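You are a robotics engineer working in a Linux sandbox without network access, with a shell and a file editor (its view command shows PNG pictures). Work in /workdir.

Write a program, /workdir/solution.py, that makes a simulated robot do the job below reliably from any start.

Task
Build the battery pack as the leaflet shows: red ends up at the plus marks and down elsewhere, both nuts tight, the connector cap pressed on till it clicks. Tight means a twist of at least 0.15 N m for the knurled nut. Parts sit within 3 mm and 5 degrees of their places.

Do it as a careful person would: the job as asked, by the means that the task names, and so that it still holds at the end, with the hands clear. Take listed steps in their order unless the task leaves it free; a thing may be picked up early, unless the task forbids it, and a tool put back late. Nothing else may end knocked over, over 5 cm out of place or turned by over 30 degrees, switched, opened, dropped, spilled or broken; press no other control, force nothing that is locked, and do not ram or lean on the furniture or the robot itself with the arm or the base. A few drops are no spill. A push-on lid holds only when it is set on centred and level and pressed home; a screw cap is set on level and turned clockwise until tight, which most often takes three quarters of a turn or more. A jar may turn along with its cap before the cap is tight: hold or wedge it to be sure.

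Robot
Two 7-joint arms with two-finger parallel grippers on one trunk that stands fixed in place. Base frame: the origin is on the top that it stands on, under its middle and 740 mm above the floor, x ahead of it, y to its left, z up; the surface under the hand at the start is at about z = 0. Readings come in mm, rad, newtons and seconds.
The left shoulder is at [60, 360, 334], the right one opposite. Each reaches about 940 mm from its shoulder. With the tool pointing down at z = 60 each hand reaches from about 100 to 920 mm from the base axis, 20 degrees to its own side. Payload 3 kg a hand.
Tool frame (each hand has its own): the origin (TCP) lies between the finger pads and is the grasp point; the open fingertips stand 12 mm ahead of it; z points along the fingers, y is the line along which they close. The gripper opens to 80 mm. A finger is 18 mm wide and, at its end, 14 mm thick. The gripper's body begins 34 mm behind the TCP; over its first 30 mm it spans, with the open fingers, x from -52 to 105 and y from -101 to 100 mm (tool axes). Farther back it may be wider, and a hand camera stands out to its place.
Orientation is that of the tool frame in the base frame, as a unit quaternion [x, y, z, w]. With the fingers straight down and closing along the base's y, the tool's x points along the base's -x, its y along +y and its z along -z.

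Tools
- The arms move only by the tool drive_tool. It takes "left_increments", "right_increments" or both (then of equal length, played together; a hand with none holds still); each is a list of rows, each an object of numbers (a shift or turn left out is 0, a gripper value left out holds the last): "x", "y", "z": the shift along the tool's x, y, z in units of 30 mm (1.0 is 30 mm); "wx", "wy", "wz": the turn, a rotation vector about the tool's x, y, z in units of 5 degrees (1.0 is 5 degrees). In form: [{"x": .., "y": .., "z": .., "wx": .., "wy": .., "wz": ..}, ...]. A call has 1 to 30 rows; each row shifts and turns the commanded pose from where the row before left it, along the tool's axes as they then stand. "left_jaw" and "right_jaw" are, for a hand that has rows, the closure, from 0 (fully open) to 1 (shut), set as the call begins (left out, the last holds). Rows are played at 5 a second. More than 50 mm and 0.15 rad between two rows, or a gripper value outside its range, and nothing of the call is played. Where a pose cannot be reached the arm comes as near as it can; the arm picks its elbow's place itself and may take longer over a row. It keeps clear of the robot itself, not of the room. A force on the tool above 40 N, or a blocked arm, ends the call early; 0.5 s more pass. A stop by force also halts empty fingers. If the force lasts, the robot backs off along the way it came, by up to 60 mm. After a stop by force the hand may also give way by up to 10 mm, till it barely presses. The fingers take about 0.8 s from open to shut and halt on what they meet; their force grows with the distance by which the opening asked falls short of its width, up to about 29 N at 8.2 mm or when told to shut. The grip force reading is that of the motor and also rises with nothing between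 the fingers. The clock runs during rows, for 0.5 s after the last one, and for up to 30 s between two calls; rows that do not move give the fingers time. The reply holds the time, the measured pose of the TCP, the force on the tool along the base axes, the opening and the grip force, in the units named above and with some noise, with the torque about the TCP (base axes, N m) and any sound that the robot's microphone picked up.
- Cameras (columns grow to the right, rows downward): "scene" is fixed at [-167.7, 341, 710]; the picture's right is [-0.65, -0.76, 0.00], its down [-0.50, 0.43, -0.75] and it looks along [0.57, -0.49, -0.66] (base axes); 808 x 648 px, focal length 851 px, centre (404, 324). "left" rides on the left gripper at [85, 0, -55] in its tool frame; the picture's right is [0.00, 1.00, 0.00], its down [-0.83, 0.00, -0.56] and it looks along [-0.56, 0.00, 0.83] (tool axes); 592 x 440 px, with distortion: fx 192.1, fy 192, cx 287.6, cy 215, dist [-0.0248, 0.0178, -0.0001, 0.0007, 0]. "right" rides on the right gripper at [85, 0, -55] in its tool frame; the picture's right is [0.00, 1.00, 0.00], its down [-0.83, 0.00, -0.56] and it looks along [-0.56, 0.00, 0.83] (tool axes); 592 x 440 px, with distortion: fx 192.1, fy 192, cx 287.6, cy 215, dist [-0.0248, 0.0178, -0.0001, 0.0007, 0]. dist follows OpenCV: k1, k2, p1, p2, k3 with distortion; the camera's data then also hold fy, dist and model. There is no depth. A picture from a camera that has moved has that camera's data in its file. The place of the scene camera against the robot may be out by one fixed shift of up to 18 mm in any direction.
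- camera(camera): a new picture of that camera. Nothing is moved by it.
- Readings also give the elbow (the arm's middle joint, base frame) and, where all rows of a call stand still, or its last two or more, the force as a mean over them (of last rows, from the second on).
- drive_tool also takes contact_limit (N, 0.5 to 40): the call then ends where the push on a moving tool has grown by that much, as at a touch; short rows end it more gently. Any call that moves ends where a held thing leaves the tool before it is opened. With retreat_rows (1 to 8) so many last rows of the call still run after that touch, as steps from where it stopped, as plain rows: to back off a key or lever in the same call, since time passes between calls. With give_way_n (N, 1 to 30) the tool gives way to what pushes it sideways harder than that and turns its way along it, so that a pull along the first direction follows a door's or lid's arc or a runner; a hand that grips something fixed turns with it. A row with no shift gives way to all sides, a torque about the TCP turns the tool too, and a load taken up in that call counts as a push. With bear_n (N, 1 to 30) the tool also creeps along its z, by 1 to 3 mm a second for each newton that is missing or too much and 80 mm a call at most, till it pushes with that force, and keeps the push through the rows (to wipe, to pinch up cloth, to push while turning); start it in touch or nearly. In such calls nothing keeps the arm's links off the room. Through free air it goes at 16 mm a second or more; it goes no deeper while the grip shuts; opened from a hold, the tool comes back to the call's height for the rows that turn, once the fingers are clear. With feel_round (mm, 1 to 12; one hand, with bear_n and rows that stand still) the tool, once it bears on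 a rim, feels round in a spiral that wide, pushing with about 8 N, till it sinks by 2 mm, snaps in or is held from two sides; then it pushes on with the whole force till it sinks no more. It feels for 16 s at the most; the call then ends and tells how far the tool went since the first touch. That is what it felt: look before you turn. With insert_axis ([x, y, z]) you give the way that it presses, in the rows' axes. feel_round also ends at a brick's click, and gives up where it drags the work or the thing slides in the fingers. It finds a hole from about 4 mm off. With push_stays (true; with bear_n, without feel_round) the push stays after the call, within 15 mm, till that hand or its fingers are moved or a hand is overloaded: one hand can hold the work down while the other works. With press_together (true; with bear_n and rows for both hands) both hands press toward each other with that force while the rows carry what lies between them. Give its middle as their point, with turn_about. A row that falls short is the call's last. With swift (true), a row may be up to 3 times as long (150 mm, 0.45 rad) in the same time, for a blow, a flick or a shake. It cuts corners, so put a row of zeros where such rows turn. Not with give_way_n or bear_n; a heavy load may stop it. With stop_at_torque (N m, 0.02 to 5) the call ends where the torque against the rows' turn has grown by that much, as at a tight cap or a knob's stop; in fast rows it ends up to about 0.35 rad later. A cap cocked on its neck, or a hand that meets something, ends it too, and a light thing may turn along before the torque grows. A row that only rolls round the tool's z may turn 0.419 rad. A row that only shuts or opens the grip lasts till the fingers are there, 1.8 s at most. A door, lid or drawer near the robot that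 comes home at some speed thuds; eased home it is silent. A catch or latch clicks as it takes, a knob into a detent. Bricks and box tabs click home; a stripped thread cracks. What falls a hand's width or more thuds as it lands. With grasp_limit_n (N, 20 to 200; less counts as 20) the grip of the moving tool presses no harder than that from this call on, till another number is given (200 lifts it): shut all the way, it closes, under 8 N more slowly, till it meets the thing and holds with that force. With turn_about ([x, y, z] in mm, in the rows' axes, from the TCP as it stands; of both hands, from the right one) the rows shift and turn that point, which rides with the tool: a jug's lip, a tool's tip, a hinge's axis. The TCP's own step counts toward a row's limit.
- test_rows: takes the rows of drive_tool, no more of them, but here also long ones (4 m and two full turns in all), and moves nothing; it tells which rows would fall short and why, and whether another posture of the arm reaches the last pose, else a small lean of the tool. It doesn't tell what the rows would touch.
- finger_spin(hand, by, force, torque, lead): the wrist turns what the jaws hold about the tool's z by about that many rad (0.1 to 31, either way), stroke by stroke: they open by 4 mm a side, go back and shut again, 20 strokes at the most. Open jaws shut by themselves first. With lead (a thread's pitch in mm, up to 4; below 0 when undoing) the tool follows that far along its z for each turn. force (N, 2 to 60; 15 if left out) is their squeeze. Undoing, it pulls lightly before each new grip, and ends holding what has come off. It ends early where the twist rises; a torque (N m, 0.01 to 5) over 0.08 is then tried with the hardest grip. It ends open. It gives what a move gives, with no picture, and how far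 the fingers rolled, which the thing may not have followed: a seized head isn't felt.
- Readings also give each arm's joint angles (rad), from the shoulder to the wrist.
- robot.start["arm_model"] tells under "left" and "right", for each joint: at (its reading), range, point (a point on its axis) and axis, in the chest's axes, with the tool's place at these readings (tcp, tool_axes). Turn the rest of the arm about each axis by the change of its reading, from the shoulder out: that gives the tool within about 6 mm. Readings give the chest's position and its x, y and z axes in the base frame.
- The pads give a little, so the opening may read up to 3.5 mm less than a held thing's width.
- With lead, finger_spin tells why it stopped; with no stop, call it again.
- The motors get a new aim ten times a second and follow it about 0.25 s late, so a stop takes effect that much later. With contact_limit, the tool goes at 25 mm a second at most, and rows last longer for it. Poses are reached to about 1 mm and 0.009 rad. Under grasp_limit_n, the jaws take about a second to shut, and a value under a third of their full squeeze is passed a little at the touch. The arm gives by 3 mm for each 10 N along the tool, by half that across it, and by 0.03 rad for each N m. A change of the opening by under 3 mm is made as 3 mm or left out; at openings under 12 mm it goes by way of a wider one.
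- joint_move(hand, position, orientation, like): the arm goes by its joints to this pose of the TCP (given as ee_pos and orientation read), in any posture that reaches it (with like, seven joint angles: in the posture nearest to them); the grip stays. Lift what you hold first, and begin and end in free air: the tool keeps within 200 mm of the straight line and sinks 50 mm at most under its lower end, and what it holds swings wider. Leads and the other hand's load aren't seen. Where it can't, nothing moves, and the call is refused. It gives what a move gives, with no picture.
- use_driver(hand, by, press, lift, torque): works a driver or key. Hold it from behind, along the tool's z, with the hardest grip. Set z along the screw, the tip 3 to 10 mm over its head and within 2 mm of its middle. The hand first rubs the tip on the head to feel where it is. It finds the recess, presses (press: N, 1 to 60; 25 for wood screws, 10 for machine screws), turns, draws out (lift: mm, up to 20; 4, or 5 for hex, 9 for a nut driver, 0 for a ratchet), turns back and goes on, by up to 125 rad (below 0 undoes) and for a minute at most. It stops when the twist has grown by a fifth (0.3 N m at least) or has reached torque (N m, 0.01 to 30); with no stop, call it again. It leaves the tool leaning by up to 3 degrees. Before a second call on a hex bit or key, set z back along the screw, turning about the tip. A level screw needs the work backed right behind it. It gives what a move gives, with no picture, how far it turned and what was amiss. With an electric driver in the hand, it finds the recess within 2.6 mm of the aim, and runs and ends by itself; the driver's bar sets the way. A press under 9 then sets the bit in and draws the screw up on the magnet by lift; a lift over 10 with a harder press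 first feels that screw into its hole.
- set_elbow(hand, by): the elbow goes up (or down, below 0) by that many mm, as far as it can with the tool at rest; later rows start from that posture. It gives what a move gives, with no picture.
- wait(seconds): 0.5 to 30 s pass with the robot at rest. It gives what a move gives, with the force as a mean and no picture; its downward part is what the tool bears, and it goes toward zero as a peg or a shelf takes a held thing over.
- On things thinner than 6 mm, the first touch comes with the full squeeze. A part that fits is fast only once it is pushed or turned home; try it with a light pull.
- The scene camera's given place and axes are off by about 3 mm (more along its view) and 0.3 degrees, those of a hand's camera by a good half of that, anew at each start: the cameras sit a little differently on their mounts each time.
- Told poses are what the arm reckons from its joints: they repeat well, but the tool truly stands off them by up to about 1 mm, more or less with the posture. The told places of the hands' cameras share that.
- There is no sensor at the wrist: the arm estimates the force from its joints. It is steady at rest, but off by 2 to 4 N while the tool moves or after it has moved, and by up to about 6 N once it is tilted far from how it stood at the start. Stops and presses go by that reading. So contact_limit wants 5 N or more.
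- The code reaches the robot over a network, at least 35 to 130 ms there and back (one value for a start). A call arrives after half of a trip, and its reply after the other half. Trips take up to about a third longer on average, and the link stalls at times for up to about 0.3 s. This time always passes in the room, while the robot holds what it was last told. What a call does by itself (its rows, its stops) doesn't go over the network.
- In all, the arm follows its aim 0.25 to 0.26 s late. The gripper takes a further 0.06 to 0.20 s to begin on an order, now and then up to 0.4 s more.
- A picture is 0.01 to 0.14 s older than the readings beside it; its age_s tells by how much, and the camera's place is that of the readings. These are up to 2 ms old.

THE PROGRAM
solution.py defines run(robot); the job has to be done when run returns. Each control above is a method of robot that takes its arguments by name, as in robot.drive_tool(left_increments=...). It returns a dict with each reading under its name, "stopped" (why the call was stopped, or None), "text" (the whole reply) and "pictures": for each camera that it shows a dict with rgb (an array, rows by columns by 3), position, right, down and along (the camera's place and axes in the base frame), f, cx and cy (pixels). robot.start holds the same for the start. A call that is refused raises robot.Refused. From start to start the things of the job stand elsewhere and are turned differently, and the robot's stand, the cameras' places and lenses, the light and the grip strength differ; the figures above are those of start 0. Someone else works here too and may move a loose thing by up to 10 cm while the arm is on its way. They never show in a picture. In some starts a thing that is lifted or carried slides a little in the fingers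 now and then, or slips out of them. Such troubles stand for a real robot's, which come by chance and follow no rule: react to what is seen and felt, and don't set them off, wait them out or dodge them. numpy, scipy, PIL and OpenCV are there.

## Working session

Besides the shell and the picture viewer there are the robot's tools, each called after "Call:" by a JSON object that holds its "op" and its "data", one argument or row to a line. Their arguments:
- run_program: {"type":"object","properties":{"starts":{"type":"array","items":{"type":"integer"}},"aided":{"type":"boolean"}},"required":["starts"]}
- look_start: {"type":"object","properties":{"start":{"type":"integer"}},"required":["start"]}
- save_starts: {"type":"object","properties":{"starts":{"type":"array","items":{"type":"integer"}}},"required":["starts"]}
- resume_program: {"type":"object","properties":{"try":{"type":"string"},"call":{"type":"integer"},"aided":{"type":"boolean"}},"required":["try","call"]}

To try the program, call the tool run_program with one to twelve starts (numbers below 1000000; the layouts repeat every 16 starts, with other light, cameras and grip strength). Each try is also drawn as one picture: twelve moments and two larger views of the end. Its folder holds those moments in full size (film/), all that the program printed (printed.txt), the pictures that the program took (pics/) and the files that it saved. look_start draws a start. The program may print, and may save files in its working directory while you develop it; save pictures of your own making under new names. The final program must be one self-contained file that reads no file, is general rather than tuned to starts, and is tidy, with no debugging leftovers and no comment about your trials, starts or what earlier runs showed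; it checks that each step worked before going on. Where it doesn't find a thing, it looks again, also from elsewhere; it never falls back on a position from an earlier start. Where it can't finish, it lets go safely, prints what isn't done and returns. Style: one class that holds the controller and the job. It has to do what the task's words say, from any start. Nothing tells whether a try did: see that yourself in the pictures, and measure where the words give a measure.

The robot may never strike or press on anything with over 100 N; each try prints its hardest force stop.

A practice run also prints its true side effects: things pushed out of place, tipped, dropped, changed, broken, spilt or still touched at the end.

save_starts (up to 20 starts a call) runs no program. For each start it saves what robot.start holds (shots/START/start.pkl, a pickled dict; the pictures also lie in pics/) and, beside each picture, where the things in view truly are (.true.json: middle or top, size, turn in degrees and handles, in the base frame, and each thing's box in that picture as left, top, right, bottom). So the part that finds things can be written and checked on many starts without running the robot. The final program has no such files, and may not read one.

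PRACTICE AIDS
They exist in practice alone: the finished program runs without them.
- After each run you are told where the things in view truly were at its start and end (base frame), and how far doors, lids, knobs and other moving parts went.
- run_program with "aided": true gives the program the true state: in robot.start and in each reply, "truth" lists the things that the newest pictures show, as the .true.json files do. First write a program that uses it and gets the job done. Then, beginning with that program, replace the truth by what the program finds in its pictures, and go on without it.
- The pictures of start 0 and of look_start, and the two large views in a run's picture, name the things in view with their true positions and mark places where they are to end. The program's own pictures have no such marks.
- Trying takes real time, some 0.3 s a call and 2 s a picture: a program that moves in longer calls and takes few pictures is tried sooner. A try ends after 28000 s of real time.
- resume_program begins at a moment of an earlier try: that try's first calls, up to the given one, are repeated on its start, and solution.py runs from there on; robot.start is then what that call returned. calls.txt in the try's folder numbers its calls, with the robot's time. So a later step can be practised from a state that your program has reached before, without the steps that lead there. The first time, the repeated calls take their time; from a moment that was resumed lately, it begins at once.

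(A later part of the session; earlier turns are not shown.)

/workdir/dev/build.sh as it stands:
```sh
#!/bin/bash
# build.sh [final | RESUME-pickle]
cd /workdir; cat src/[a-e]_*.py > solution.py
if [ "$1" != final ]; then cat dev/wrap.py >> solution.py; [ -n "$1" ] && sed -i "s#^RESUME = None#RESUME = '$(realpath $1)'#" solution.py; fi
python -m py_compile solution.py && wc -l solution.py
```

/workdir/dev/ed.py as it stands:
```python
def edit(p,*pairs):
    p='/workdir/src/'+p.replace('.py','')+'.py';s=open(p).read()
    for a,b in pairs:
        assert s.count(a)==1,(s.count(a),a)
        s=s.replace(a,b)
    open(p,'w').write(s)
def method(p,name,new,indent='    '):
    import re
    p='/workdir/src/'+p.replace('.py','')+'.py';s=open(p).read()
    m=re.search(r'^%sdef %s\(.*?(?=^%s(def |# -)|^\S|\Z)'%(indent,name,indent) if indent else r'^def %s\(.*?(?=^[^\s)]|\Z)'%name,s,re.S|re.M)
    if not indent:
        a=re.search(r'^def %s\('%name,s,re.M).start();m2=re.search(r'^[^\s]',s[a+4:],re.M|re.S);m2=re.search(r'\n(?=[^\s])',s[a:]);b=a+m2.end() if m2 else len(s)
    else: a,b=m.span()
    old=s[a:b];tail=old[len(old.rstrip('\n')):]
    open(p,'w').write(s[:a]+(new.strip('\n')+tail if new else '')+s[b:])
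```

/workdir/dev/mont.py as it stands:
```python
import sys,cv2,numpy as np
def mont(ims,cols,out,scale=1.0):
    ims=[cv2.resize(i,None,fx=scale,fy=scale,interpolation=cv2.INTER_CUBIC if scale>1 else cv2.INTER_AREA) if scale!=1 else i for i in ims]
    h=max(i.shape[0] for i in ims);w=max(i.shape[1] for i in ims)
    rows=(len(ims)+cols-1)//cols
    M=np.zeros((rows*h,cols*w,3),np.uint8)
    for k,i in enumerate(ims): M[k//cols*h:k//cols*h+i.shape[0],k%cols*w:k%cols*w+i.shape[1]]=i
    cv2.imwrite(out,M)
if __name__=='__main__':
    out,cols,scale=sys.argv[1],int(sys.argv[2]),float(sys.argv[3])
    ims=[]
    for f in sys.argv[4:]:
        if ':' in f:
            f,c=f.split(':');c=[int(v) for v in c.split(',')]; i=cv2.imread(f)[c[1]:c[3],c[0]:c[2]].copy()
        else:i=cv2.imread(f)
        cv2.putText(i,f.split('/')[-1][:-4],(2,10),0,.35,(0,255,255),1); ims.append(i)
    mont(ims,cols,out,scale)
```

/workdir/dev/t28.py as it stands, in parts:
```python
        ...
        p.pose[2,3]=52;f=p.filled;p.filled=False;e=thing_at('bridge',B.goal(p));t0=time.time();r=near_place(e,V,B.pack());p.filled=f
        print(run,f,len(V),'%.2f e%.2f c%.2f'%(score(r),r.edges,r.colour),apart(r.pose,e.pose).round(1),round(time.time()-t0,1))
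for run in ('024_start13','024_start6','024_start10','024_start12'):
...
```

```bash
cd /workdir/dev; sed -i 's/apart(r.pose,e.pose).round(1)/round(apart(r.pose,e.pose),1)/' t28.py; cat lib.py; OMP_NUM_THREADS=1 python t28.py; grep -h "confirm.fit" ../runs/02[24]_start*/log.txt | awk '{print $2, $4}' | sed 's/c0/ 0/; s/c1/ 1/' | sort | awk '{k=$1; v=$2; if(!(k in mn)||v<mn[k])mn[k]=v; n[k]++; if(v<.56) low[k]++} END{for(k in n) print k,n[k],mn[k],low[k]}'
```

```text
import sys,pickle,glob,time
sys.path.insert(0,'/workdir/dev')
exec(''.join(open(f).read() for f in sorted(glob.glob('/workdir/src/[a-e]_*.py'))))
from mont import mont
np.set_printoptions(precision=2,suppress=True,linewidth=200)
def loadviews(f,mounts=None):
    P=pickle.load(open(f,'rb'));V=[];T={}
    for p in P:
        for t in p.get('truth') or []: T[(t['name'],tuple(t['centre']))]=t
        if p['cam']=='scene':continue
        h=p['cam']
        if isinstance(p['right'],tuple): p['left_pose']=p['left'];p['right_pose']=p['right'];p['right']=np.cross(p['down'],p['along'])
        v=make_view(p,h,mounts[h] if mounts else pose(),pose(*p[h+'_pose']),p.get(h+'_w',80),0);v.tag=p['tag'];v.tool=pose(*p[h+'_pose']);V.append(v)
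    return V,list(T.values())
PAL=np.array([(200,120,40),(120,170,210),(200,200,200),(0,170,0),(0,0,220),(0,130,255),(0,255,255),(60,0,60)],np.uint8)
def bgr(v): return np.clip(v.image[:,:,::-1],0,255).astype(np.uint8)
def overlay(v,t,size=260,others=(),gain=1.3,pad=14):
    uv=project(v,carry(t.pose,SHAPES[t.kind].corners));c=(uv.max(0)+uv.min(0))/2;s=size/((uv.max(0)-uv.min(0)).max()+pad)
    M=np.array([[s,0,size/2-s*c[0]],[0,s,size/2-s*c[1]]]);im=cv2.warpAffine(bgr(v),M,(size,size),flags=cv2.INTER_CUBIC);im=(255*(im/255.)**(1/gain)).astype(np.uint8)
    P,D=visible_edges(v,t,others)
    if len(P):
        o,pl,_=match_edges(v,P,D,1.5)
        for u,k in zip(project(v,P),pl*np.exp(-(o/.9)**2)): cv2.circle(im,tuple(np.round((M@np.r_[u,1])*16).astype(int).tolist()),16,(0,255,0) if k>.4 else (255,0,255),-1,cv2.LINE_AA,4)
    return im
def tw(M): return np.r_[M[:3,3],np.degrees(Rotation.from_matrix(M[:3,:3]).as_rotvec())]
def vw(run,n):
    d=pickle.load(open(glob.glob('/workdir/runs/%s/vw/%04d.pkl'%(run,n))[0],'rb'));v=SimpleNamespace(**d)
    v.colours=cv2.imdecode(d['colours'],0);v.image=cv2.imdecode(d['image'],1).astype(np.float32);v.gaps={};v.n=n;return v
def vws(run,a,b):
    return [vw(run,int(f[-8:-4])) for f in sorted(glob.glob('/workdir/runs/%s/vw/*.pkl'%run)) if a<=int(f[-8:-4])<=b]
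def state(run,n):
    b=PackBuilder.__new__(PackBuilder);b.__dict__.update(pickle.load(open(glob.glob('/workdir/runs/%s/st/%04d.pkl'%(run,n))[0],'rb')));return b
def ortho(v,z,x0,x1,y0,y1,s=2):
    X,Y=np.meshgrid(np.arange(x1,x0,-1/s),np.arange(y1,y0,-1/s),indexing='ij');uv=project(v,np.stack([X,Y,0*X+z],-1)).astype(np.float32)
    return cv2.remap(bgr(v),uv,None,cv2.INTER_CUBIC),cv2.remap(v.colours,uv,None,cv2.INTER_NEAREST,borderValue=7)
024_start13 True 5 0.43 e0.46 c0.90 2.6 0.8
024_start13 False 5 0.21 e0.41 c0.29 9.3 0.9
024_start13 True 4 0.51 e0.56 c0.88 3.7 0.7
024_start13 False 4 0.26 e0.50 c0.31 3.3 0.8
024_start10 370
024_start10 488
024_start13 478 0.44 e0.49 c0.83
024_start6 558 0.42 e0.53 c0.71
024_start6 691 0.45 e0.50 c0.86
024_start10 626 0.42 e0.47 c0.86
024_start10 647 0.54 e0.61 c0.83
024_start12 425 0.45 e0.53 c0.79
024_start12 454 0.40 e0.48 c0.77
cap 12 0.00 6
nut 15 0.85 
cell 66 0.33 8
bridge 17 0.78 
cover 8 0.75 
sleeve 16 0.67 
collar 8 0.89 
```

```bash
cd /workdir/dev; grep "confirm.fit" ../runs/02[24]_start*/log.txt | awk '{c=substr($5,2)+0; if(c<.66) print}' | cut -c1-190
```

```text
../runs/022_start0/log.txt:    confirm.fit cell e0.66 c0.50 s0.43 d[-0.2  0.6 -0.   0.   0.   0. ] true-est [-0.5  0.3  0. ]
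../runs/022_start0/log.txt:    confirm.fit cell e0.73 c0.62 s0.54 d[ 0.4  0.8 -0.  -0.  -0.  -0. ] true-est [-0.1  0.1  0. ]
../runs/022_start2/log.txt:    confirm.fit cap e0.00 c0.00 s0.00 d[0. 0. 0. 0. 0. 0.]
../runs/022_start7/log.txt:    confirm.fit cell e0.80 c0.44 s0.49 d[-0.7  0.4 -0.  -0.  -0.   0. ] true-est [ 1.  -0.1  0.1]
../runs/022_start7/log.txt:    confirm.fit cap e0.00 c0.00 s0.00 d[0. 0. 0. 0. 0. 0.]
../runs/022_start8/log.txt:    confirm.fit cell e0.61 c0.50 s0.40 d[ 0.5  1.  -0.  -0.   0.   0. ] true-est [ 0.3 -0.9  0.2]
../runs/022_start8/log.txt:    confirm.fit cell e0.52 c0.33 s0.28 d[ 0.   1.1 -0.  -0.  -0.  -0. ] true-est [ 0.7 -0.9  0.2]
../runs/022_start8/log.txt:    confirm.fit cell e0.56 c0.50 s0.37 d[-0.2  0.4 -0.  -0.  -0.  -0. ] true-est [ 0.9 -0.3  0.2]
../runs/024_start10/log.txt:    confirm.fit cell e0.51 c0.57 s0.36 d[ 0.3  1.  -0.  -0.   0.   0. ] true-est [-0.6 -0.5 -0. ]
../runs/024_start10/log.txt:    confirm.fit cap e0.00 c0.00 s0.00 d[0. 0. 0. 0. 0. 0.]
../runs/024_start12/log.txt:    confirm.fit cap e0.00 c0.00 s0.00 d[0. 0. 0. 0. 0. 0.]
../runs/024_start13/log.txt:    confirm.fit cell e0.70 c0.33 s0.37 d[ 0.4  1.2  0.  -0.  -0.  -0. ] true-est [-0.2 -0.9  0.2]
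../runs/024_start13/log.txt:    confirm.fit cell e0.63 c0.50 s0.41 d[-0.3  0.8  0.  -0.  -0.  -0. ] true-est [ 0.6 -1.5  0.2]
../runs/024_start13/log.txt:    confirm.fit cell e0.40 c0.33 s0.21 d[ 0.2  0.2 -0.   0.  -0.  -0. ] true-est [0.1 0.1 0.3]
../runs/024_start13/log.txt:    confirm.fit cell e0.54 c0.57 s0.38 d[-0.6 -0.1 -0.   0.  -0.  -0. ] true-est [ 0.9 -0.5  0.3]
../runs/024_start13/log.txt:    confirm.fit cap e0.00 c0.00 s0.00 d[0. 0. 0. 0. 0. 0.]
../runs/024_start6/log.txt:    confirm.fit cap e0.00 c0.00 s0.00 d[0. 0. 0. 0. 0. 0.]
```

```bash
cd /workdir; dev/build.sh
```

```text
1903 solution.py
```

Call:
{"op": "run_program", "data": {
  "starts": [13,0,8,15],
  "aided": true
}}

```text
start 13: the program ran to its end; ended at 2096 s after 1119 calls; force stops 0; side effects: none; picture: runs/025_start13/film.png
truly, at the start (base frame, mm): lithium cell middle [362.0, 178.0, 47.0], turned -90.0 degrees; lithium cell middle [169.0, 159.0, 9.0], turned -91.0 degrees; lithium cell middle [482.0, -58.0, 33.0], turned 31.0 degrees; lithium cell middle [424.0, 132.0, 47.0], turned 120.0 degrees; lithium cell middle [362.0, 86.0, 47.0], turned -170.0 degrees; lithium cell middle [424.0, 86.0, 47.0], turned -100.0 degrees; lithium cell middle [403.0, -159.0, 47.0], turned -63.0 degrees; lithium cell middle [317.0, 149.0, 47.0], turned 88.0 degrees; rod sleeve middle [216.0, -32.0, 29.0], turned -59.0 degrees; contact bridge middle [268.0, -176.0, 22.0], turned 146.0 degrees; rod sleeve middle [277.0, -119.0, 29.0], turned 4.0 degrees; contact bridge middle [201.0, -334.0, 18.0], turned -13.0 degrees; cell collar middle [430.0, -268.0, 24.0], turned -90.0 degrees; pack cover middle [344.0, -272.0, 25.0], turned -90.0 degrees; knurled nut middle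 [191.0, 30.0, 7.0], turned -66.0 degrees; knurled nut middle [267.0, -37.0, 21.0], turned 35.0 degrees
truly, at the end (base frame, mm): lithium cell middle [328.0, -105.0, 52.0], turned -105.0 degrees; lithium cell middle [351.0, -82.0, 52.0], turned -98.0 degrees; lithium cell middle [329.0, -35.0, 52.0], turned -23.0 degrees; lithium cell middle [352.0, -105.0, 52.0], turned 136.0 degrees; lithium cell middle [351.0, -59.0, 52.0], turned -170.0 degrees; lithium cell middle [328.0, -58.0, 52.0], turned -161.0 degrees; lithium cell middle [351.0, -36.0, 52.0], turned -78.0 degrees; lithium cell middle [328.0, -81.0, 52.0], turned 103.0 degrees; rod sleeve middle [216.0, -32.0, 29.0], turned -59.0 degrees; contact bridge middle [260.0, -200.0, 22.0], turned -180.0 degrees; rod sleeve middle [277.0, -119.0, 29.0], turned 4.0 degrees; contact bridge middle [200.0, -334.0, 18.0], turned -12.0 degrees; cell collar middle [430.0, -268.0, 24.0], turned -90.0 degrees; pack cover middle [344.0, -272.0, 25.0], turned -90.0 degrees; knurled nut middle [191.0, 30.0, 7.0], turned -66.0 degrees; knurled nut middle [439.0, -140.0, 21.0], turned 35.0 degrees
t=2096 / the cap is no longer where it was / no sleeve can be reached / no sleeve can be reached / no sleeve can be reached / no sleeve can be reached / no sleeve can be reached / no sleeve can be reached / Not fitted: sleeve, sleeve, collar, bridge, bridge, cover, nut, nut, cap

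start 0: the program ran to its end; ended at 2143 s after 1173 calls; force stops 0; side effects: none; picture: runs/025_start0/film.png
truly, at the start (base frame, mm): lithium cell middle [362.0, 178.0, 47.0], turned -90.0 degrees; lithium cell middle [200.0, 8.0, 33.0], turned 132.0 degrees; lithium cell middle [514.0, 140.0, 9.0], turned -92.0 degrees; lithium cell middle [424.0, 132.0, 47.0], turned 120.0 degrees; lithium cell middle [362.0, 86.0, 47.0], turned -170.0 degrees; lithium cell middle [424.0, 86.0, 47.0], turned -100.0 degrees; lithium cell middle [447.0, -18.0, 47.0], turned -131.0 degrees; lithium cell middle [313.0, 72.0, 47.0], turned -133.0 degrees; rod sleeve middle [367.0, 230.0, 15.0], turned 177.0 degrees; contact bridge middle [248.0, -74.0, 22.0], turned 54.0 degrees; rod sleeve middle [274.0, -211.0, 29.0], turned 154.0 degrees; contact bridge middle [197.0, -370.0, 8.0], turned -136.0 degrees; cell collar middle [414.0, -304.0, 24.0], turned 93.0 degrees; pack cover middle [344.0, -272.0, 25.0], turned -90.0 degrees; knurled nut middle [195.0, 86.0, 10.0], turned 90.0 degrees; knurled nut middle [255.0, -5.0, 21.0], turned -90.0 degrees
truly, at the end (base frame, mm): lithium cell middle [351.0, -59.0, 52.0], turned -88.0 degrees; lithium cell middle [328.0, -81.0, 52.0], turned -120.0 degrees; lithium cell middle [351.0, -81.0, 52.0], turned -16.0 degrees; lithium cell middle [328.0, -105.0, 52.0], turned 149.0 degrees; lithium cell middle [328.0, -59.0, 52.0], turned -171.0 degrees; lithium cell middle [351.0, -105.0, 52.0], turned -81.0 degrees; lithium cell middle [351.0, -35.0, 52.0], turned -176.0 degrees; lithium cell middle [328.0, -36.0, 52.0], turned -132.0 degrees; rod sleeve middle [367.0, 230.0, 15.0], turned 177.0 degrees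; contact bridge middle [240.0, -100.0, 22.0], turned 90.0 degrees; rod sleeve middle [274.0, -211.0, 29.0], turned 154.0 degrees; contact bridge middle [260.0, -301.0, 22.0], turned -30.0 degrees; cell collar middle [414.0, -304.0, 24.0], turned 93.0 degrees; pack cover middle [461.0, 280.0, 3.0], turned -31.0 degrees; knurled nut middle [239.0, 99.0, 24.0], turned 106.0 degrees; knurled nut middle [420.0, -179.0, 21.0], turned -46.0 degrees
t=2143 / the bridge has slipped out of the fingers / the cell has slipped out of the fingers / the cell has slipped out of the fingers / the left hand has met something on its way down / the left hand has met something on its way down / no sleeve can be reached / no sleeve can be reached / Not fitted: sleeve, sleeve, collar, bridge, bridge, cover, nut, nut, cap

start 8: the program ran to its end; ended at 2415 s after 1241 calls; force stops 0; side effects: none; picture: runs/025_start8/film.png
truly, at the start (base frame, mm): lithium cell middle [362.0, 178.0, 47.0], turned -90.0 degrees; lithium cell middle [217.0, 176.0, 47.0], turned -117.0 degrees; lithium cell middle [362.0, 132.0, 47.0], turned 50.0 degrees; lithium cell middle [424.0, 132.0, 47.0], turned 120.0 degrees; lithium cell middle [362.0, 86.0, 47.0], turned -170.0 degrees; lithium cell middle [424.0, 86.0, 47.0], turned -100.0 degrees; lithium cell middle [501.0, -93.0, 27.0], turned 122.0 degrees; lithium cell middle [444.0, -174.0, 47.0], turned -74.0 degrees; rod sleeve middle [199.0, 222.0, 15.0], turned -149.0 degrees; contact bridge middle [255.0, -181.0, 22.0], turned 84.0 degrees; rod sleeve middle [294.0, -113.0, 29.0], turned -88.0 degrees; contact bridge middle [238.0, -379.0, 8.0], turned -63.0 degrees; cell collar middle [430.0, -268.0, 24.0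], turned -90.0 degrees; pack cover middle [344.0, -272.0, 25.0], turned -90.0 degrees; knurled nut middle [179.0, 62.0, 7.0], turned -91.0 degrees; knurled nut middle [275.0, -3.0, 21.0], turned -176.0 degrees
truly, at the end (base frame, mm): lithium cell middle [329.0, -104.0, 52.0], turned -75.0 degrees; lithium cell middle [329.0, -81.0, 52.0], turned 78.0 degrees; lithium cell middle [352.0, -35.0, 52.0], turned -21.0 degrees; lithium cell middle [352.0, -104.0, 52.0], turned 121.0 degrees; lithium cell middle [329.0, -58.0, 52.0], turned 39.0 degrees; lithium cell middle [352.0, -58.0, 52.0], turned -100.0 degrees; lithium cell middle [516.0, -92.0, 32.0], turned 119.0 degrees; lithium cell middle [329.0, -35.0, 52.0], turned -135.0 degrees; rod sleeve middle [199.0, 222.0, 15.0], turned -149.0 degrees; contact bridge middle [255.0, -181.0, 22.0], turned 84.0 degrees; rod sleeve middle [294.0, -113.0, 29.0], turned -88.0 degrees; contact bridge middle [238.0, -379.0, 8.0], turned -63.0 degrees; cell collar middle [421.0, -260.0, 24.0], turned -90.0 degrees; pack cover middle [301.0, -261.0, 22.0], turned -104.0 degrees; knurled nut middle [179.0, 62.0, 7.0], turned -91.0 degrees; knurled nut middle [239.0, -60.0, 21.0], turned -177.0 degrees
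t=2415 / the cell has slipped out of the fingers / the collar has slipped out of the fingers / no cell can be reached / no cell can be reached / no cell can be reached / no cell can be reached / no cell can be reached / Not fitted: cell, sleeve, sleeve, collar, bridge, bridge, cover, nut, nut, cap

start 15: the program did not end by itself; ended at 3373 s after 1379 calls; force stops 0; side effects: none; picture: runs/025_start15/film.png
truly, at the start (base frame, mm): lithium cell middle [362.0, 178.0, 47.0], turned -90.0 degrees; lithium cell middle [247.0, 12.0, 47.0], turned -95.0 degrees; lithium cell middle [485.0, 98.0, 33.0], turned 123.0 degrees; lithium cell middle [424.0, 132.0, 47.0], turned 120.0 degrees; lithium cell middle [362.0, 86.0, 47.0], turned -170.0 degrees; lithium cell middle [424.0, 86.0, 47.0], turned -100.0 degrees; lithium cell middle [389.0, -6.0, 47.0], turned 0.0 degrees; lithium cell middle [391.0, -82.0, 47.0], turned -53.0 degrees; rod sleeve middle [193.0, 98.0, 6.0], turned -91.0 degrees; contact bridge middle [276.0, -118.0, 22.0], turned -103.0 degrees; rod sleeve middle [456.0, 208.0, 29.0], turned 174.0 degrees; contact bridge middle [226.0, -379.0, 8.0], turned 109.0 degrees; cell collar middle [430.0, -268.0, 24.0], turned -90.0 degrees; pack cover middle [344.0, -272.0, 25.0], turned -90.0 degrees; knurled nut middle [252.0, 96.0, 21.0], turned -111.0 degrees; knurled nut middle [279.0, -43.0, 21.0], turned 52.0 degrees
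truly, at the end (base frame, mm): lithium cell middle [329.0, -104.0, 52.0], turned 105.0 degrees; lithium cell middle [329.0, -81.0, 52.0], turned 158.0 degrees; lithium cell middle [352.0, -81.0, 52.0], turned 138.0 degrees; lithium cell middle [351.0, -104.0, 52.0], turned 120.0 degrees; lithium cell middle [329.0, -58.0, 52.0], turned 43.0 degrees; lithium cell middle [351.0, -59.0, 52.0], turned -90.0 degrees; lithium cell middle [352.0, -35.0, 52.0], turned -77.0 degrees; lithium cell middle [328.0, -35.0, 52.0], turned -44.0 degrees; rod sleeve middle [261.0, -220.0, 20.0], turned -135.0 degrees; contact bridge middle [276.0, -118.0, 22.0], turned -103.0 degrees; rod sleeve middle [456.0, 208.0, 29.0], turned 174.0 degrees; contact bridge middle [226.0, -379.0, 8.0], turned 109.0 degrees; cell collar middle [430.0, -268.0, 24.0], turned -90.0 degrees; pack cover middle [344.0, -272.0, 25.0], turned -90.0 degrees; connector cap middle [191.0, -130.0, 8.0], turned 123.0 degrees; cell holder middle [340.0, -84.0, 60.0], turned -90.0 degrees
```

```bash
cd /workdir; cat dev/lg.sh dev/t8.py; cat dev/e5.py | head -60
```

```text
#!/bin/bash
# condensed log
grep -vE '^      (cell|bridge|sleeve|collar|cover|nut|cap)\[|find_base_again|take_up' $1 | sed -E 's/stops so far: [0-9]+, the hardest at [0-9]+ N( \| )?//; s/stopped in row [0-9]+ \((left|right) hand\): //; s/the (left|right) tool went since the first touch/went/; s/it sank and bears again, or is held from two sides/sank/; s/ +/ /g; s/\[ /[/g; s/-0\. /0 /g; s/ cpu[0-9]+//' | grep -vE '^ (drive_|joint_) .* w [0-9.]+ ?$' | cut -c1-170
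# offline dry run of the planner on true layouts
from lib import *
import json,os
st=pickle.load(open('/workdir/shots/0/start.pkl','rb'))
class R: start=st
CAPS={0:(176,-173,7.5,180,83),2:(147,-53,7,90,135),8:(190,-116,10.5,-1,-10),10:(193,-99,7.5,0,30)}
def world(s):
    T={}
    for f in glob.glob('/workdir/shots/%d/pics/*.true.json'%s):
        for t in json.load(open(f))['things']: T[(t['name'],tuple(t['centre']))]=t
    cov=[t for t in T.values() if t['name'].endswith('cover')][0]['centre']
    if os.path.exists('world%d.pkl'%s):
        base,lf,parts,cl=pickle.load(open('world%d.pkl'%s,'rb'))
        P=[]
        for p in parts:
            q=thing_at(p.kind,p.pose);q.resting=p.resting;P.append(q)
            if p.kind=='cap':
                if s==0:q.pose=q.pose@pose(axes=turn('y',180))
                if s in(2,10):q.pose=q.pose@pose(axes=turn('y',90))
        return base,lf,P,cl
    base=thing_at('base',pose((cov[0]-4,cov[1]+202,40.5),turn('z',-90)));mat=mat_under(base)
    lf=thing_at('leaflet',pose((base.pose[0,3]+175,base.pose[1,3],0),turn('zx',(-90,60))));P=[]
    for t in T.values():
        k=t['name'].split()[-1];c=np.array(t['centre'],float)
        if t['tilt'] in(0,180,90):
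            up={0:(0,0,1),180:(0,0,-1),90:(1,0,0)}[t['tilt']]
            M=standing(k,up,t['yaw']+90*(t['tilt']==90),np.r_[c[:2],0]);M[2,3]+=14*(c[2]-M[2,3]>7)+8*(k=='cover')
        else: M=pose(c,turn('yz',(-t['tilt'],t['yaw'])))
        P.append(thing_at(k,M))
    P.append(thing_at('cap',standing('cap',(0,0,1),40,np.array([base.pose[0,3]-70,base.pose[1,3]-10,14.]))))
    return base,lf,P,np.zeros((0,3))
class D(PackBuilder):
    def can_drive(s,p): return len(p)<=30
    def take_up(s,h):
        if h!=s.hand: s.log.append('<%s>'%h[0]);s.hand=h;s.at(forward(s.arms[h],np.array([READY]))[0][0])
    def at(s,M):
        s.aim=M;s.reply=dict(s.reply);s.reply[s.hand+'_joint angles']=inverse(s.arms[s.hand],M[None])[0][0];s.reply[s.hand+'_width']=30
    def pick(s,part,grip,path): s.g=grip;s.p=part;s.forget(part);return True
    def d(s,M): return '%d/%d'%(np.degrees(heading(M)),np.degrees(np.arcsin(M[2,0])))
    def fit_in(s,place,t): part=s.p;place.filled=True;M=t@np.linalg.inv(s.g.held);s.log.append(part.kind[:3]+('(%s>%s)'%(s.d(s.g.tool),s.d(M)) if part.kind in('cap',) else ''));s.at(shifted(M,40*UP))
    def put_down(s,t):
        part=s.p
        M=t@np.linalg.inv(s.g.held);s.log.append('[%s %s %s > %s %s]'%(part.kind,part.pose[:3,3].astype(int),s.d(s.g.tool),t[:3,3].astype(int),s.d(M)))
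        part.pose=settled(s.g,t).pose;part.moves+=1;part.checked=False;s.parts.append(part);s.at(shifted(M,40*UP))
for s in map(int,sys.argv[1:]):
    t0=time.time();b=D(R);b.log=[];b.base,b.leaflet,b.parts,b.clutter=world(s);b.steps=leaflet_steps([1,0,1,0]);b.take_up('left')
    try:
        for step in b.steps:
            for k in range(20):
                if all(p.filled for p in step):break
                if not b.clear_the_way(): b.work_on(step)
    except RuntimeError as e: b.log.append('FAIL %s %s'%(e,[(p.kind,p.pose[:3,3].round()) for p in b.parts if p.kind==step[0].kind]))
    print(s,'%.0fs'%(time.time()-t0),' '.join(b.log),flush=True)
from ed import *
edit('a_geometry',("""    [lattice((-20, -7, 7, 20), np.linspace(-100, 100, 17), (-34,)),
     lattice((-22, 22), np.linspace(-100, 100, 17), (-50, -70, -90)),
     lattice((-52, -41, -30), (-16, -5, 5, 16), (-38, -52, -65, -78))]
    + [lattice((x,), (-12, 0, 12), (z,)) for x, z in
""","""    [lattice(np.linspace(-20, 20, 7), np.linspace(-100, 100, 31), (-34,)),
     lattice((-22, 22), np.linspace(-100, 100, 25), (-45, -56, -67, -78, -90)),
     lattice((-52, -45, -37, -30), np.linspace(-16, 16, 5), (-38,)),
     lattice((-52, -37), np.linspace(-16, 16, 5), (-48, -58, -68, -78))]
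    + [lattice((x,), (-12, -4, 4, 12), (z,)) for x, z in
"""))
edit('b_vision',("seen = (found != HIDDEN) & ((found != GREY) | (solid.colour == GREY))","seen = (found != HIDDEN) & ((found != GREY) | (solid.colour in (GREY, ORANGE)))"),
('def make_view(picture, hand, mount, tool, width):','def make_view(picture, hand, mount, tool, width, time):'),
("view = SimpleNamespace(hand=hand, pose=","view = SimpleNamespace(hand=hand, time=time, pose="))
edit('d_planning',("holding(11.5, 5, tilts=(0, -15, 15))","holding(11.5, 5, tilts=(0, -15, 15), short=25)"),
("""    for x, y, radius in POSTS:
        cv2.circle(heights, (int(y - AREA[0, 1]), int(x - AREA[0, 0])), radius, 999, -1)
""","""    rods = [(x, y, 4, BASE_TOP + 63.5) for x, y, _ in carry(mat.pose, np.c_[RODS, (0, 0)])]
    for x, y, radius, top in rods + [(*post, 999) for post in POSTS]:
        disc = cv2.circle(np.zeros_like(heights), (round(y - AREA[0, 1]), round(x - AREA[0, 0])), radius, top, -1)
        heights = np.maximum(heights, disc)
"""))
edit('e_job',("places('bridge', POCKETS, 51.5)","places('bridge', POCKETS, 52)"),
("self.tool(), self.reading('width'))\n\n    def look(","self.tool(), self.reading('width'),\n                         self.reply['time'])\n\n    def look("),
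("""    def settle(self, target""",'''    def sink(self, target):
        """Goes gently down to the target, among the things."""
        if self.drive([target], step=5, contact=12):
            raise RuntimeError(f'the {self.hand} hand has met something on its way down')

    def settle(self, target'''),
("""        self.drive(path[:-1])
        self.set_jaws(grip.opening)
        views = [self.picture()]
""","""        if not part.resting and self.reply['time'] > part.views[0].time + 150:  # what leans may creep
            self.inspect(part)
            return False
        self.drive(path[:-1])
        self.set_jaws(grip.opening)
        views = [self.picture()]
"""),
("        self.drive(path[-1:], step=30)\n","        self.sink(path[-1])\n"),
("        self.drive([over], step=30)\n","        self.sink(over)\n"),
("            self.drive([over], step=25)\n","            self.sink(over)\n"),
("        part.views, part.checked = views, False\n","        part.views, part.checked = views or part.views, False\n"),
("place.filled = score(seen) > .3 and apart(seen.pose, expected.pose) < 2","place.filled = score(seen) > .3 and seen.colour > .55 and apart(seen.pose, expected.pose) < 2"),
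("    def examine(self, place, views):\n","    def examine(self, place, views, least):\n"),
("        if score(seen) < .35:\n            return\n","        if score(seen) < least or seen.colour < .55:\n            return\n"),
("""        views = []
        if any(self.missing()[place.kind] for place in self.step_due()):
            middle = np.mean([self.goal(place)[:3, 3] for place in self.step_due()], axis=0)
            for yaw in (0, 90, -90, 180):
                views += self.look(middle, yaw, (90, 120), (0,))
            self.find_base_again(views)
            for place in self.step_due():
                if self.missing()[place.kind]:
                    self.examine(place, views)
        self.survey(views)
""","""        self.survey(self.search_pack(.45))
"""),
("""        self.withdraw()
```

```bash
cd /workdir; dev/lg.sh runs/025_start0/log.txt | cut -c1-200 | head -150
```

```text
[0 0s None] begin
[8 10s right] look_at_base 
[24 31s right] withdraw
[31 44s left] look_at_base 
[50 71s left] survey 
[75 89s left] inspect cell[514. 140.2 9. ] up[1. 0 0.]
[81 130s left] inspect cap[175.3 -173.1 7.5] up[0 0. 1.]
[88 146s left] inspect nut[255.1 -5.3 21. ] up[0. 0 1.]
[94 160s left] inspect nut[195.4 84.9 9.8] up[1. 0. 0.]
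 base [340.2 -70.4 40.3 0 0 -89.9] missing {} clutter 37858
[102 172s left] pick bridge[197. -370.6 7.5] up[0. 0. 1.] grip([197. -370.6 20.3] 165/-30 w13 o30 c5.2) 
 pick.refit bridge e0.70 c0.88 s0.64 d[-0.9 0.6 0. 0. 0 0.2] true-est [0.8 0 0.5]
[115 203s left] put_down [260. -280. 21.5]
 drive_ [241.3 -308.4 144. ] F [0.5, -1.4, -1.1] w 0.0 heard: thud | the held thing left the tool
Setback: the bridge has slipped out of the fingers
[117 206s left] recover
[117 206s left] withdraw
[120 211s left] survey 
 base [340.1 -70.2 40.3 0 0 -90.1] missing {} clutter 6329
[147 230s left] pick cell[313.1 71.5 46.5] up[0. 0. 1.] grip([313.1 71.5 81. ] -138/0 w18 o30 c0.0) 
 pick.refit cell e0.70 c0.96 s0.68 d[0.6 0.7 0 0 0 0 ] true-est [-0.7 -0.1 0.5]
[161 263s left] fit_in cell[-34.5 -11.5 11.5] [328.6 -35.7 62.8]
 held cell s0.62 d[0.2 0.4 -0.4 0 0. 0 ] true-est [-0.4 -0.3 -0.1]
 fit_in.fit base e0.78 c0.87 s0.71 d[0.3 -0.2 0. 0 0 0.1]
[172 277s left] confirm cell[-34.5 -11.5 11.5]
 confirm.fit cell e0.74 c0.96 s0.71 d[0.8 0.7 0 0. 0. 0 ] true-est [-0.4 -1. 0.2]
[175 277s left] pick cell[446.8 -18.1 46.5] up[0. 0. 1.] grip([446.8 -18.1 81. ] -151/0 w18 o30 c0.0) 
 pick.refit cell e0.66 c0.97 s0.65 d[0.9 0. 0. 0 0 0 ] true-est [-0.7 0.1 0.5]
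[188 292s left] fit_in cell[-34.5 11.5 11.5] [351.6 -35.8 62.8]
 held cell s0.66 d[0.2 0.3 -0.1 0. 0. 0. ] true-est [-0.5 0.4 -0.3]
 fit_in.fit base e0.74 c0.93 s0.71 d[0.1 -0.3 0. 0 0. 0. ]
[200 309s left] confirm cell[-34.5 11.5 11.5]
 confirm.fit cell e0.76 c0.93 s0.72 d[0.6 -0.2 0. 0. 0 0. ] true-est [-1.2 1. 0.2]
[203 309s left] pick cell[423.7 85.9 46.5] up[0 0. -1.] grip([423.7 85.9 81. ] -133/0 w18 o30 c0.0) 
 pick.refit cell e0.66 c0.67 s0.51 d[0.6 -0.2 0. 0 0. 0. ] true-est [-0.3 0.3 0.5]
 drive_ [424.1 85.3 101.6] F [-0.7, -1.1, -0.8] w 0.0 the held thing left the tool
Setback: the cell has slipped out of the fingers
[214 323s left] recover
[214 323s left] withdraw
[231 348s left] examine cell[-11.5 -11.5 11.5] 0.45
 near_place cell s0.15 e0.33 d[10.4 6.4 5.3 -0.4 0.5 0 ] true-est [-10. 16.3 -5.1]
[231 348s left] examine cell[-11.5 11.5 11.5] 0.45
 near_place cell s0.15 e0.28 d[-5.5 4.3 7.4 14. -1. -0.1] true-est [4.9 19.3 -7.2]
[231 348s left] survey 
 base [340.1 -70.2 40.3 0 0 -89.8] missing {} clutter 18708
[258 373s left] pick cell[362.1 85.6 46.5] up[0. 0. -1.] grip([362.1 85.6 81. ] -106/0 w18 o30 c0.0) 
 pick.refit cell e0.62 c0.79 s0.53 d[0.3 -0.4 0. 0. 0. 0. ] true-est [-0.4 0.8 0.5]
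[272 408s left] fit_in cell[-11.5 -11.5 11.5] [328.6 -58.7 62.8]
 held cell s0.72 d[-0.1 0.1 -0.1 0 0. 0. ] true-est [0.6 1. 0.2]
 fit_in.fit base e0.74 c0.86 s0.67 d[-0.2 -0.3 0. 0 0 0 ]
[280 419s left] confirm cell[-11.5 -11.5 11.5]
 confirm.fit cell e0.64 c0.50 s0.41 d[0.2 0.1 0. 0 0 0. ] true-est [-0.8 -0.3 0.2]
 confirm.fit cell e0.58 c0.85 s0.52 d[0.1 0.1 0 0 0 0. ] true-est [-0.7 -0.3 0.2]
[286 424s left] pick cell[361.7 177.5 46.5] up[0 0. -1.] grip([361.7 177.5 81. ] -107/0 w18 o30 c0.0) 
 pick.refit cell e0.61 c0.80 s0.52 d[0.9 0.2 0. 0 0. 0. ] true-est [-0.6 0.4 0.5]
[297 439s left] fit_in cell[-11.5 11.5 11.5] [351.6 -58.6 62.8]
 held cell s0.65 d[0.1 -0.7 0.6 0 0. 0. ] true-est [0. 0.7 -0.8]
 fit_in.fit base e0.71 c0.81 s0.61 d[0.1 -0.2 0. 0 0 0.1]
[307 454s left] confirm cell[-11.5 11.5 11.5]
 confirm.fit cell e0.75 c0.75 s0.62 d[0.1 0.2 0. 0 0 0. ] true-est [-0.7 -0.6 0.2]
[310 454s left] pick cell[200.1 7.3 32.5] up[0 0. 1.] grip([200.2 7.3 67. ] 154/0 w18 o30 c0.0) 
 pick.refit cell e0.62 c0.92 s0.58 d[0.6 0.4 0 0. 0 0 ] true-est [-0.8 0.2 0.5]
[323 472s left] fit_in cell[11.5 -11.5 11.5] [328.7 -81.7 62.8]
 held cell s0.64 d[0.5 -0.1 0 0 0 0. ] true-est [-0.7 -0.4 0.3]
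 fit_in.fit base e0.66 c0.88 s0.60 d[0.3 -0.2 0. 0 0. 0. ]
 drive_ [329.1 -81.6 106.6] F [0.6, -0.5, -1.2] w 17.4 touch
 drive_* [326.6 -81.8 84.5] F [1.3, -0.6, 7.1] w 17.4 went: [-2.1, -0.2, -1.7]
[337 510s left] confirm cell[11.5 -11.5 11.5]
 confirm.fit cell e0.78 c0.88 s0.72 d[-0.1 0.7 0. 0 0 0. ] true-est [-0.6 0 0.2]
[340 510s left] pick cell[423.9 131.8 46.5] up[0 0. -1.] grip([423.9 131.8 81. ] -131/0 w18 o30 c0.0) 
 pick.refit cell e0.64 c0.68 s0.50 d[0.4 0 0. 0 0. 0. ] true-est [-0.4 0.2 0.5]
[350 523s left] fit_in cell[34.5 -11.5 11.5] [328.7 -104.7 62.8]
 held cell s0.64 d[0.3 -0.5 0.4 0 0. 0. ] true-est [0 0.2 0.1]
 fit_in.fit base e0.68 c0.82 s0.60 d[-0.4 -0.4 0. 0. 0. -0.1]
[361 539s left] confirm cell[34.5 -11.5 11.5]
 confirm.fit cell e0.76 c0.57 s0.53 d[-0.3 0. 0. 0. 0. 0 ] true-est [-0.4 -0.3 0.2]
[364 539s left] pick cell[423.5 86.1 46.5] up[0 0. -1.] grip([423.5 86.1 81. ] -136/0 w18 o30 c0.0) 
 pick.refit cell e0.64 c0.66 s0.49 d[0.4 0. 0. 0 0 0 ] true-est [0.1 -0.2 0.5]
 drive_ [424.3 86.4 101.2] F [-1.0, -0.5, -1.7] w 0.0 the held thing left the tool
Setback: the cell has slipped out of the fingers
[378 555s left] recover
[378 555s left] withdraw
[395 581s left] examine cell[11.5 11.5 11.5] 0.45
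 near_place cell s0.31 e0.37 d[-11.6 0.1 5.5 1.4 -13.4 0.2] true-est [-11.8 0.7 -5.3]
[395 581s left] examine cell[34.5 11.5 11.5] 0.45
 near_place cell s0.21 e0.35 d[1.1 0. 11.4 -1.2 1.4 0 ] true-est [-24.5 -0.2 -11.2]
[395 581s left] survey 
 base [339.8 -70.4 40.3 0 0 -89.8] missing {} clutter 19694
[422 607s left] pick cell[423.4 86.3 46.5] up[0 0. -1.] grip([423.4 86.3 81. ] -177/0 w18 o30 c0.0) 
 pick.refit cell e0.68 c0.74 s0.55 d[0.3 0 0. 0 0 0 ] true-est [-0.6 -0.3 0.5]
[436 643s left] fit_in cell[34.5 11.5 11.5] [351.4 -104.8 62.8]
 held cell s0.68 d[-0.6 -0.3 0.6 0 0. 0 ] true-est [0.3 0.5 -0.2]
 fit_in.fit base e0.64 c0.96 s0.62 d[-0.4 -0.1 0 0. 0 -0.2]
[444 654s left] confirm cell[34.5 11.5 11.5]
 confirm.fit cell e0.69 c0.89 s0.64 d[0.3 0.1 0. 0. 0 0. ] true-est [-0.7 -0.3 0.2]
[447 654s left] pick cell[514.1 140. 9. ] up[1. 0 0.] grip([492.6 140.7 14. ] 178/5 w18 o30 c1.5) 
 pick.refit cell e0.57 c0.96 s0.56 d[-0.7 0 0. 0 0 -0.2] true-est [0.6 0 0 ]
[461 677s left] put_down [440. 280. 9.]
 held cell s0.50 d[0.5 0. 0.1 0. 0. 0 ] true-est [-0.8 1.8 0 ]
 drive_ [445.6 259.1 13.7] F [-0.5, -0.6, -0.8] w 17.1 touch
 put_down.refit cell e0.58 c0.89 s0.54 d[-1.1 -0.2 0. 0. 0. 0.6] true-est [-0.9 1.2 0 ]
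[472 692s left] pick cell[438.9 279.8 9. ] up[1. 0 0.] grip([431.9 304.8 16.1] 105/44 w18 o30 c2.7) 
 pick.refit cell e0.58 c0.86 s0.52 d[0.1 0.3 0. 0. 0. 0. ] true-est [-1. 0.9 0 ]
[486 718s left] put_down [420. 260. 32.5]
 held cell s0.53 d[-0.2 -0.3 -0.4 0. 0. 0 ] true-est [0.6 0.3 0.8]
 drive_ [425.2 254.8 58.2] F [-0.9, -2.4, -2.1] w 17.5 touch
 put_down.refit cell e0.59 c0.71 s0.47 d[0.2 -1. 0 0 0. 0 ] true-est [-0.2 0 0.5]
[498 741s left] pick cell[420.2 259. 32.5] up[0 0 1.] grip([420.2 259. 67. ] -103/0 w18 o30 c0.0) 
 pick.refit cell e0.66 c0.90 s0.61 d[0.9 0.2 0 0 0 0. ] true-est [-1.1 -0.2 0.5]
[507 757s left] fit_in cell[11.5 11.5 11.5] [351.4 -81.8 62.8]
 held cell s0.68 d[0.3 0 0 0 0. 0. ] true-est [-0.7 -1. 0.5]
 fit_in.fit base e0.58 c0.87 s0.52 d[0.3 0. 0 0 0. 0.1]
[519 773s left] confirm cell[11.5 11.5 11.5]
 confirm.fit cell e0.82 c0.88 s0.75 d[-0.1 1. 0. 0 0 0. ] true-est [-0.3 -0.2 0.2]
[522 773s left] pick cover[343.9 -272.4 25.1] up[0. 0. 1.] grip([343.9 -242.9 36.1] -89/5 w52 o64 c2.0) 
 pick.refit cover e0.77 c0.76 s0.64 d[0. 0. 0 0. 0 0.] true-est [0.1 0.3 -0.1]
[536 822s left] put_down [280. -240. 17.]
 held cover s0.58 d[-0.2 -0.2 0. -0.5 -0.7 -0.2] true-est [-0.4 1.1 0.2]
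 drive_ [265.6 -215.5 56.8] F [-0.5, -0.9, -0.5] w 51.2 touch
Setback: the left hand has met something on its way down
[540 829s left] recover
[540 829s left] set_aside
[542 831s left] put_down [300. -220. 17.]
 held cover s0.55 d[0.2 0. 0.2 0.4 -0.1 -0.1] true-est [-0.1 0.1 0.5]
 drive_ [285.3 -193.7 56.6] F [0.9, -0.3, 0.3] w 51.2 touch
Setback: the left hand has met something on its way down
[546 838s left] recover
[546 838s left] set_aside
[548 840s left] put_down [460. 280. 3.]
 held cover s0.36 d[-1.5 1.1 -2.5 0.7 2.3 0.5] true-est [0.7 -0.6 -0.3]
 drive_ [436. 294.5 14.1] F [-0.1, -1.1, -1.0] w 51.2 touch
 put_down.refit cover e0.81 c0.50 s0.53 d[2.1 -0.8 0. 0 0 -0.7] true-est [-1.1 0.8 0 ]
[558 856s left] withdraw
[561 861s left] survey 
 base [339.8 -70.4 40.3 0 0 -90.4] missing {} clutter 6576
[588 880s left] pick cap[175.2 -172.7 7.5] up[0 0 -1.] grip([175.2 -172.7 16. ] -9/24 w14 o26 c0.8) 
 pick.refit cap e0.77 c0.84 s0.68 d[0.1 -0.5 0. 0 0 0.1] true-est [-0.3 0.2 0.5]
[602 930s left] put_down [240. -160. 21.5]
 held cap s0.50 d[0.1 0 0.1 0 0 0. ]
 drive_ [239.7 -160.6 29.3] F [-1.3, -0.3, -1.8] w 12.6 touch
 put_down.refit cap e0.76 c0.80 s0.66 d[-0.4 -0.6 0. 0. 0 -0.3] true-est [0.4 0.6 0.5]
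[611 943s left] inspect cap[239.6 -160.6 21.5] up[0 0 -1.]
[619 954s left] pick bridge[235.1 -317.9 21.5] up[0. 0. 1.] grip([235.1 -317.9 33.3] -147/-14 w13 o25 c0.3) 
 pick.refit bridge e0.77 c0.86 s0.70 d[-0.2 -0.1 0. 0. 0 0.1] true-est [0.1 0 0.5]
 drive_ [234.7 -318.1 33.2] F [-0.2, -0.1, 0.2] w 24.6 touch
[630 1001s left] put_down [260. -300. 21.5]
 held bridge s0.56 d[0. -0.1 0.2 0. 0 0. ] true-est [0.5 0.1 -0.1]
 drive_ [259.5 -300.7 33.2] F [-0.4, 0.1, 0.2] w 13.2 touch
 put_down.refit bridge e0.77 c0.88 s0.71 d[-0.4 -1.3 0. 0 0. 0.1] true-est [0.4 0.3 0.5]
[642 1015s left] pick bridge[248. -74.3 21.5] up[0. 0 1.] grip([248. -74.3 33. ] -35/0 w13 o25 c0.0) 
```

```bash
cd /workdir; ls -la --time-style=full-iso runs/025_start15/ runs/025_start8/ | head -40; tail -25 runs/025_start15/log.txt | cut -c1-220; tail -5 runs/025_start15/calls.txt | cut -c1-300; cat runs/025_start15/printed.txt | tail; ls -la --time-style=full-iso runs/025_start15/st | tail -4;  ls -la --time-style=full-iso runs/025_start15/vw | tail -3; ps aux --sort=-%cpu | head -5
```

```text
runs/025_start15/:
total 1724
drwxr-xr-x  7 agent agent    4096 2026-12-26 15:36:10.793965508 +0000 .
drwxr-xr-x 46 agent agent    4096 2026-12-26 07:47:59.629096961 +0000 ..
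-rw-r--r--  1 agent agent   31488 1970-01-01 00:00:00.000000000 +0000 calls.txt
drwxr-xr-x  2 agent agent    4096 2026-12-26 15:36:10.137965488 +0000 film
-rw-r--r--  1 agent agent 1515658 1970-01-01 00:00:00.000000000 +0000 film.png
-rw-r--r--  1 agent agent   49102 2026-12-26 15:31:55.601957618 +0000 log.txt
drwxr-xr-x  2 agent agent   12288 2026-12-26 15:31:55.613957618 +0000 ov
drwxr-xr-x  2 agent agent   20480 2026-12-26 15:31:55.388654822 +0000 pics
-rw-r--r--  1 agent agent       0 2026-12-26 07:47:57.776967165 +0000 printed.txt
-rw-r--r--  1 agent agent   97671 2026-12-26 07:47:57.244374489 +0000 solution.py
drwxr-xr-x  2 agent agent    4096 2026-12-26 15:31:55.617957618 +0000 st
drwxr-xr-x  2 agent agent   12288 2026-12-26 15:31:55.465957613 +0000 vw

runs/025_start8/:
total 1632
drwxr-xr-x  7 agent agent    4096 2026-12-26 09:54:38.041331895 +0000 .
drwxr-xr-x 46 agent agent    4096 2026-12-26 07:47:59.629096961 +0000 ..
-rw-r--r--  1 agent agent   27628 1970-01-01 00:00:00.000000000 +0000 calls.txt
drwxr-xr-x  2 agent agent    4096 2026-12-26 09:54:32.097331711 +0000 film
-rw-r--r--  1 agent agent 1438044 1970-01-01 00:00:00.000000000 +0000 film.png
-rw-r--r--  1 agent agent   37496 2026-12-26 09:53:24.341329616 +0000 log.txt
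drwxr-xr-x  2 agent agent    4096 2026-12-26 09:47:33.377318765 +0000 ov
drwxr-xr-x  2 agent agent   20480 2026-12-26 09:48:37.051924778 +0000 pics
-rw-r--r--  1 agent agent     299 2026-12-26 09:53:24.341329616 +0000 printed.txt
-rw-r--r--  1 agent agent   97671 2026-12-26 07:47:59.641142559 +0000 solution.py
drwxr-xr-x  2 agent agent    4096 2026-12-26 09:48:41.837320882 +0000 st
drwxr-xr-x  2 agent agent   12288 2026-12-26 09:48:37.185320738 +0000 vw
[1331 3244s cpu18704 left] put_down [ 260.  -220.    20.2]
    held sleeve s0.67 d[-0.1 -0.5  0.3 -0.  -0.  -0. ] true-est [1.1 0.2 0.4]
      drive_ [ 259.8 -219.4   37.6] F [1.8, 1.4, 0.1] w 11.3 
      drive_ [ 260.3 -220.2   27.3] F [2.2, -1.0, 1.2] w 11.3 stopped in row 7 (left hand): touch
    put_down.refit sleeve e0.76 c0.94 s0.73 d[-0.1 -0.1 -0.  -0.  -0.  -0. ] true-est [ 1.1 -0.9 -0.2]
[1339 3255s cpu19153 left] take_up left
[1341 3255s cpu19153 left] pick sleeve[ 259.9 -220.1   20.2] up[ 1.  0. -0.] grip([ 259.9 -220.1   27.3] 134/0 w12 o24 c0.0) 
      drive_ [ 259.9 -220.    48.9] F [1.8, -0.8, 2.0] w 24.3 
    pick.refit sleeve e0.80 c0.96 s0.78 d[ 0.3 -0.8 -0.   0.   0.   0.7] true-est [ 0.8 -0.1 -0.2]
      drive_ [ 260.1 -220.8   27.4] F [2.4, -0.4, 0.1] w 24.3 
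[1352 3304s cpu19154 left] put_down [ 260.  -240.    20.2]
    held sleeve s0.59 d[ 0.3 -0.  -0.3 -0.  -0.  -0. ] true-est [-0.1 -0.4 -0.4]
      drive_ [ 260.2 -239.8   37. ] F [1.5, -0.2, 0.7] w 11.3 
      drive_ [ 259.9 -239.7   27.3] F [0.0, -0.7, 0.3] w 11.3 stopped in row 6 (left hand): touch
    put_down.refit sleeve e0.80 c0.94 s0.76 d[-0.  -0.2  0.   0.   0.   0.2] true-est [ 0.   0.2 -0.3]
[1360 3315s cpu19616 left] take_up left
[1362 3315s cpu19616 left] pick sleeve[ 260.  -240.2   20.3] up[1. 0. 0.] grip([ 260.  -240.2   27.3] -44/0 w12 o24 c0.0) 
      drive_ [ 260.4 -240.2   49.2] F [-0.5, 0.1, 0.9] w 24.3 
    pick.refit sleeve e0.78 c0.96 s0.76 d[-0.1  0.7 -0.  -0.  -0.  -0.2] true-est [ 0.2 -0.6 -0.2]
      drive_ [ 260.2 -239.2   27.3] F [1.8, -0.4, -0.1] w 24.3 
[1371 3362s cpu19616 left] put_down [ 260.  -220.    20.2]
    held sleeve s0.62 d[-0.2 -0.2  0.   0.   0.   0. ] true-est [ 1.1 -0.2 -0.4]
      drive_ [ 260.1 -219.5   37.8] F [1.9, -0.3, 1.6] w 11.3 
      drive_ [ 259.9 -219.8   26.8] F [0.7, 0.5, 2.8] w 11.3 stopped in row 8 (left hand): touch
    put_down.refit sleeve e0.83 c0.94 s0.79 d[ 0.1 -0.  -0.   0.   0.   0. ] true-est [ 0.9  0.  -0.2]
1375 3368.5 s drive_tool
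1376 3370.8 s drive_tool
1377 3371.8 s drive_tool
1378 3373.0 s drive_tool
1379 3373.2 s camera
-rw-r--r-- 1 agent agent 516667 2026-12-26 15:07:03.229911475 +0000 1319.pkl
-rw-r--r-- 1 agent agent 516667 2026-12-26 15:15:19.996410492 +0000 1339.pkl
-rw-r--r-- 1 agent agent 516667 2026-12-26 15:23:30.473942000 +0000 1360.pkl
-rw-r--r-- 1 agent agent 516667 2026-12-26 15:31:55.621590977 +0000 1379.pkl
-rw-r--r-- 1 agent agent  90040 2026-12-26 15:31:39.845957130 +0000 1367.pkl
-rw-r--r-- 1 agent agent 108244 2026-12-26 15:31:45.769827158 +0000 1374.pkl
-rw-r--r-- 1 agent agent  91349 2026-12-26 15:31:55.467293736 +0000 1379.pkl
USER       PID %CPU %MEM    VSZ   RSS TTY      STAT START   TIME COMMAND
root      3306  0.6  0.0      0     0 ?        I    04:37   4:36 [kdamond.0]
root         1  0.3  0.3  65960 13604 ?        S<Ll 02:23   2:40 /process_api --firecracker-init --addr 0.0.0.0:2024 --max-ws-buffer-size 32768 --block-local-connections --log-vsock-port 5002 --control-vsock-port 5001 --listen-vsock-port 2024 --tcp-readiness-only --auth-required
root      5935  0.0  0.0      0     0 ?        I    15:34   0:00 [kworker/0:1-cgroup_pidlist_destroy]
```

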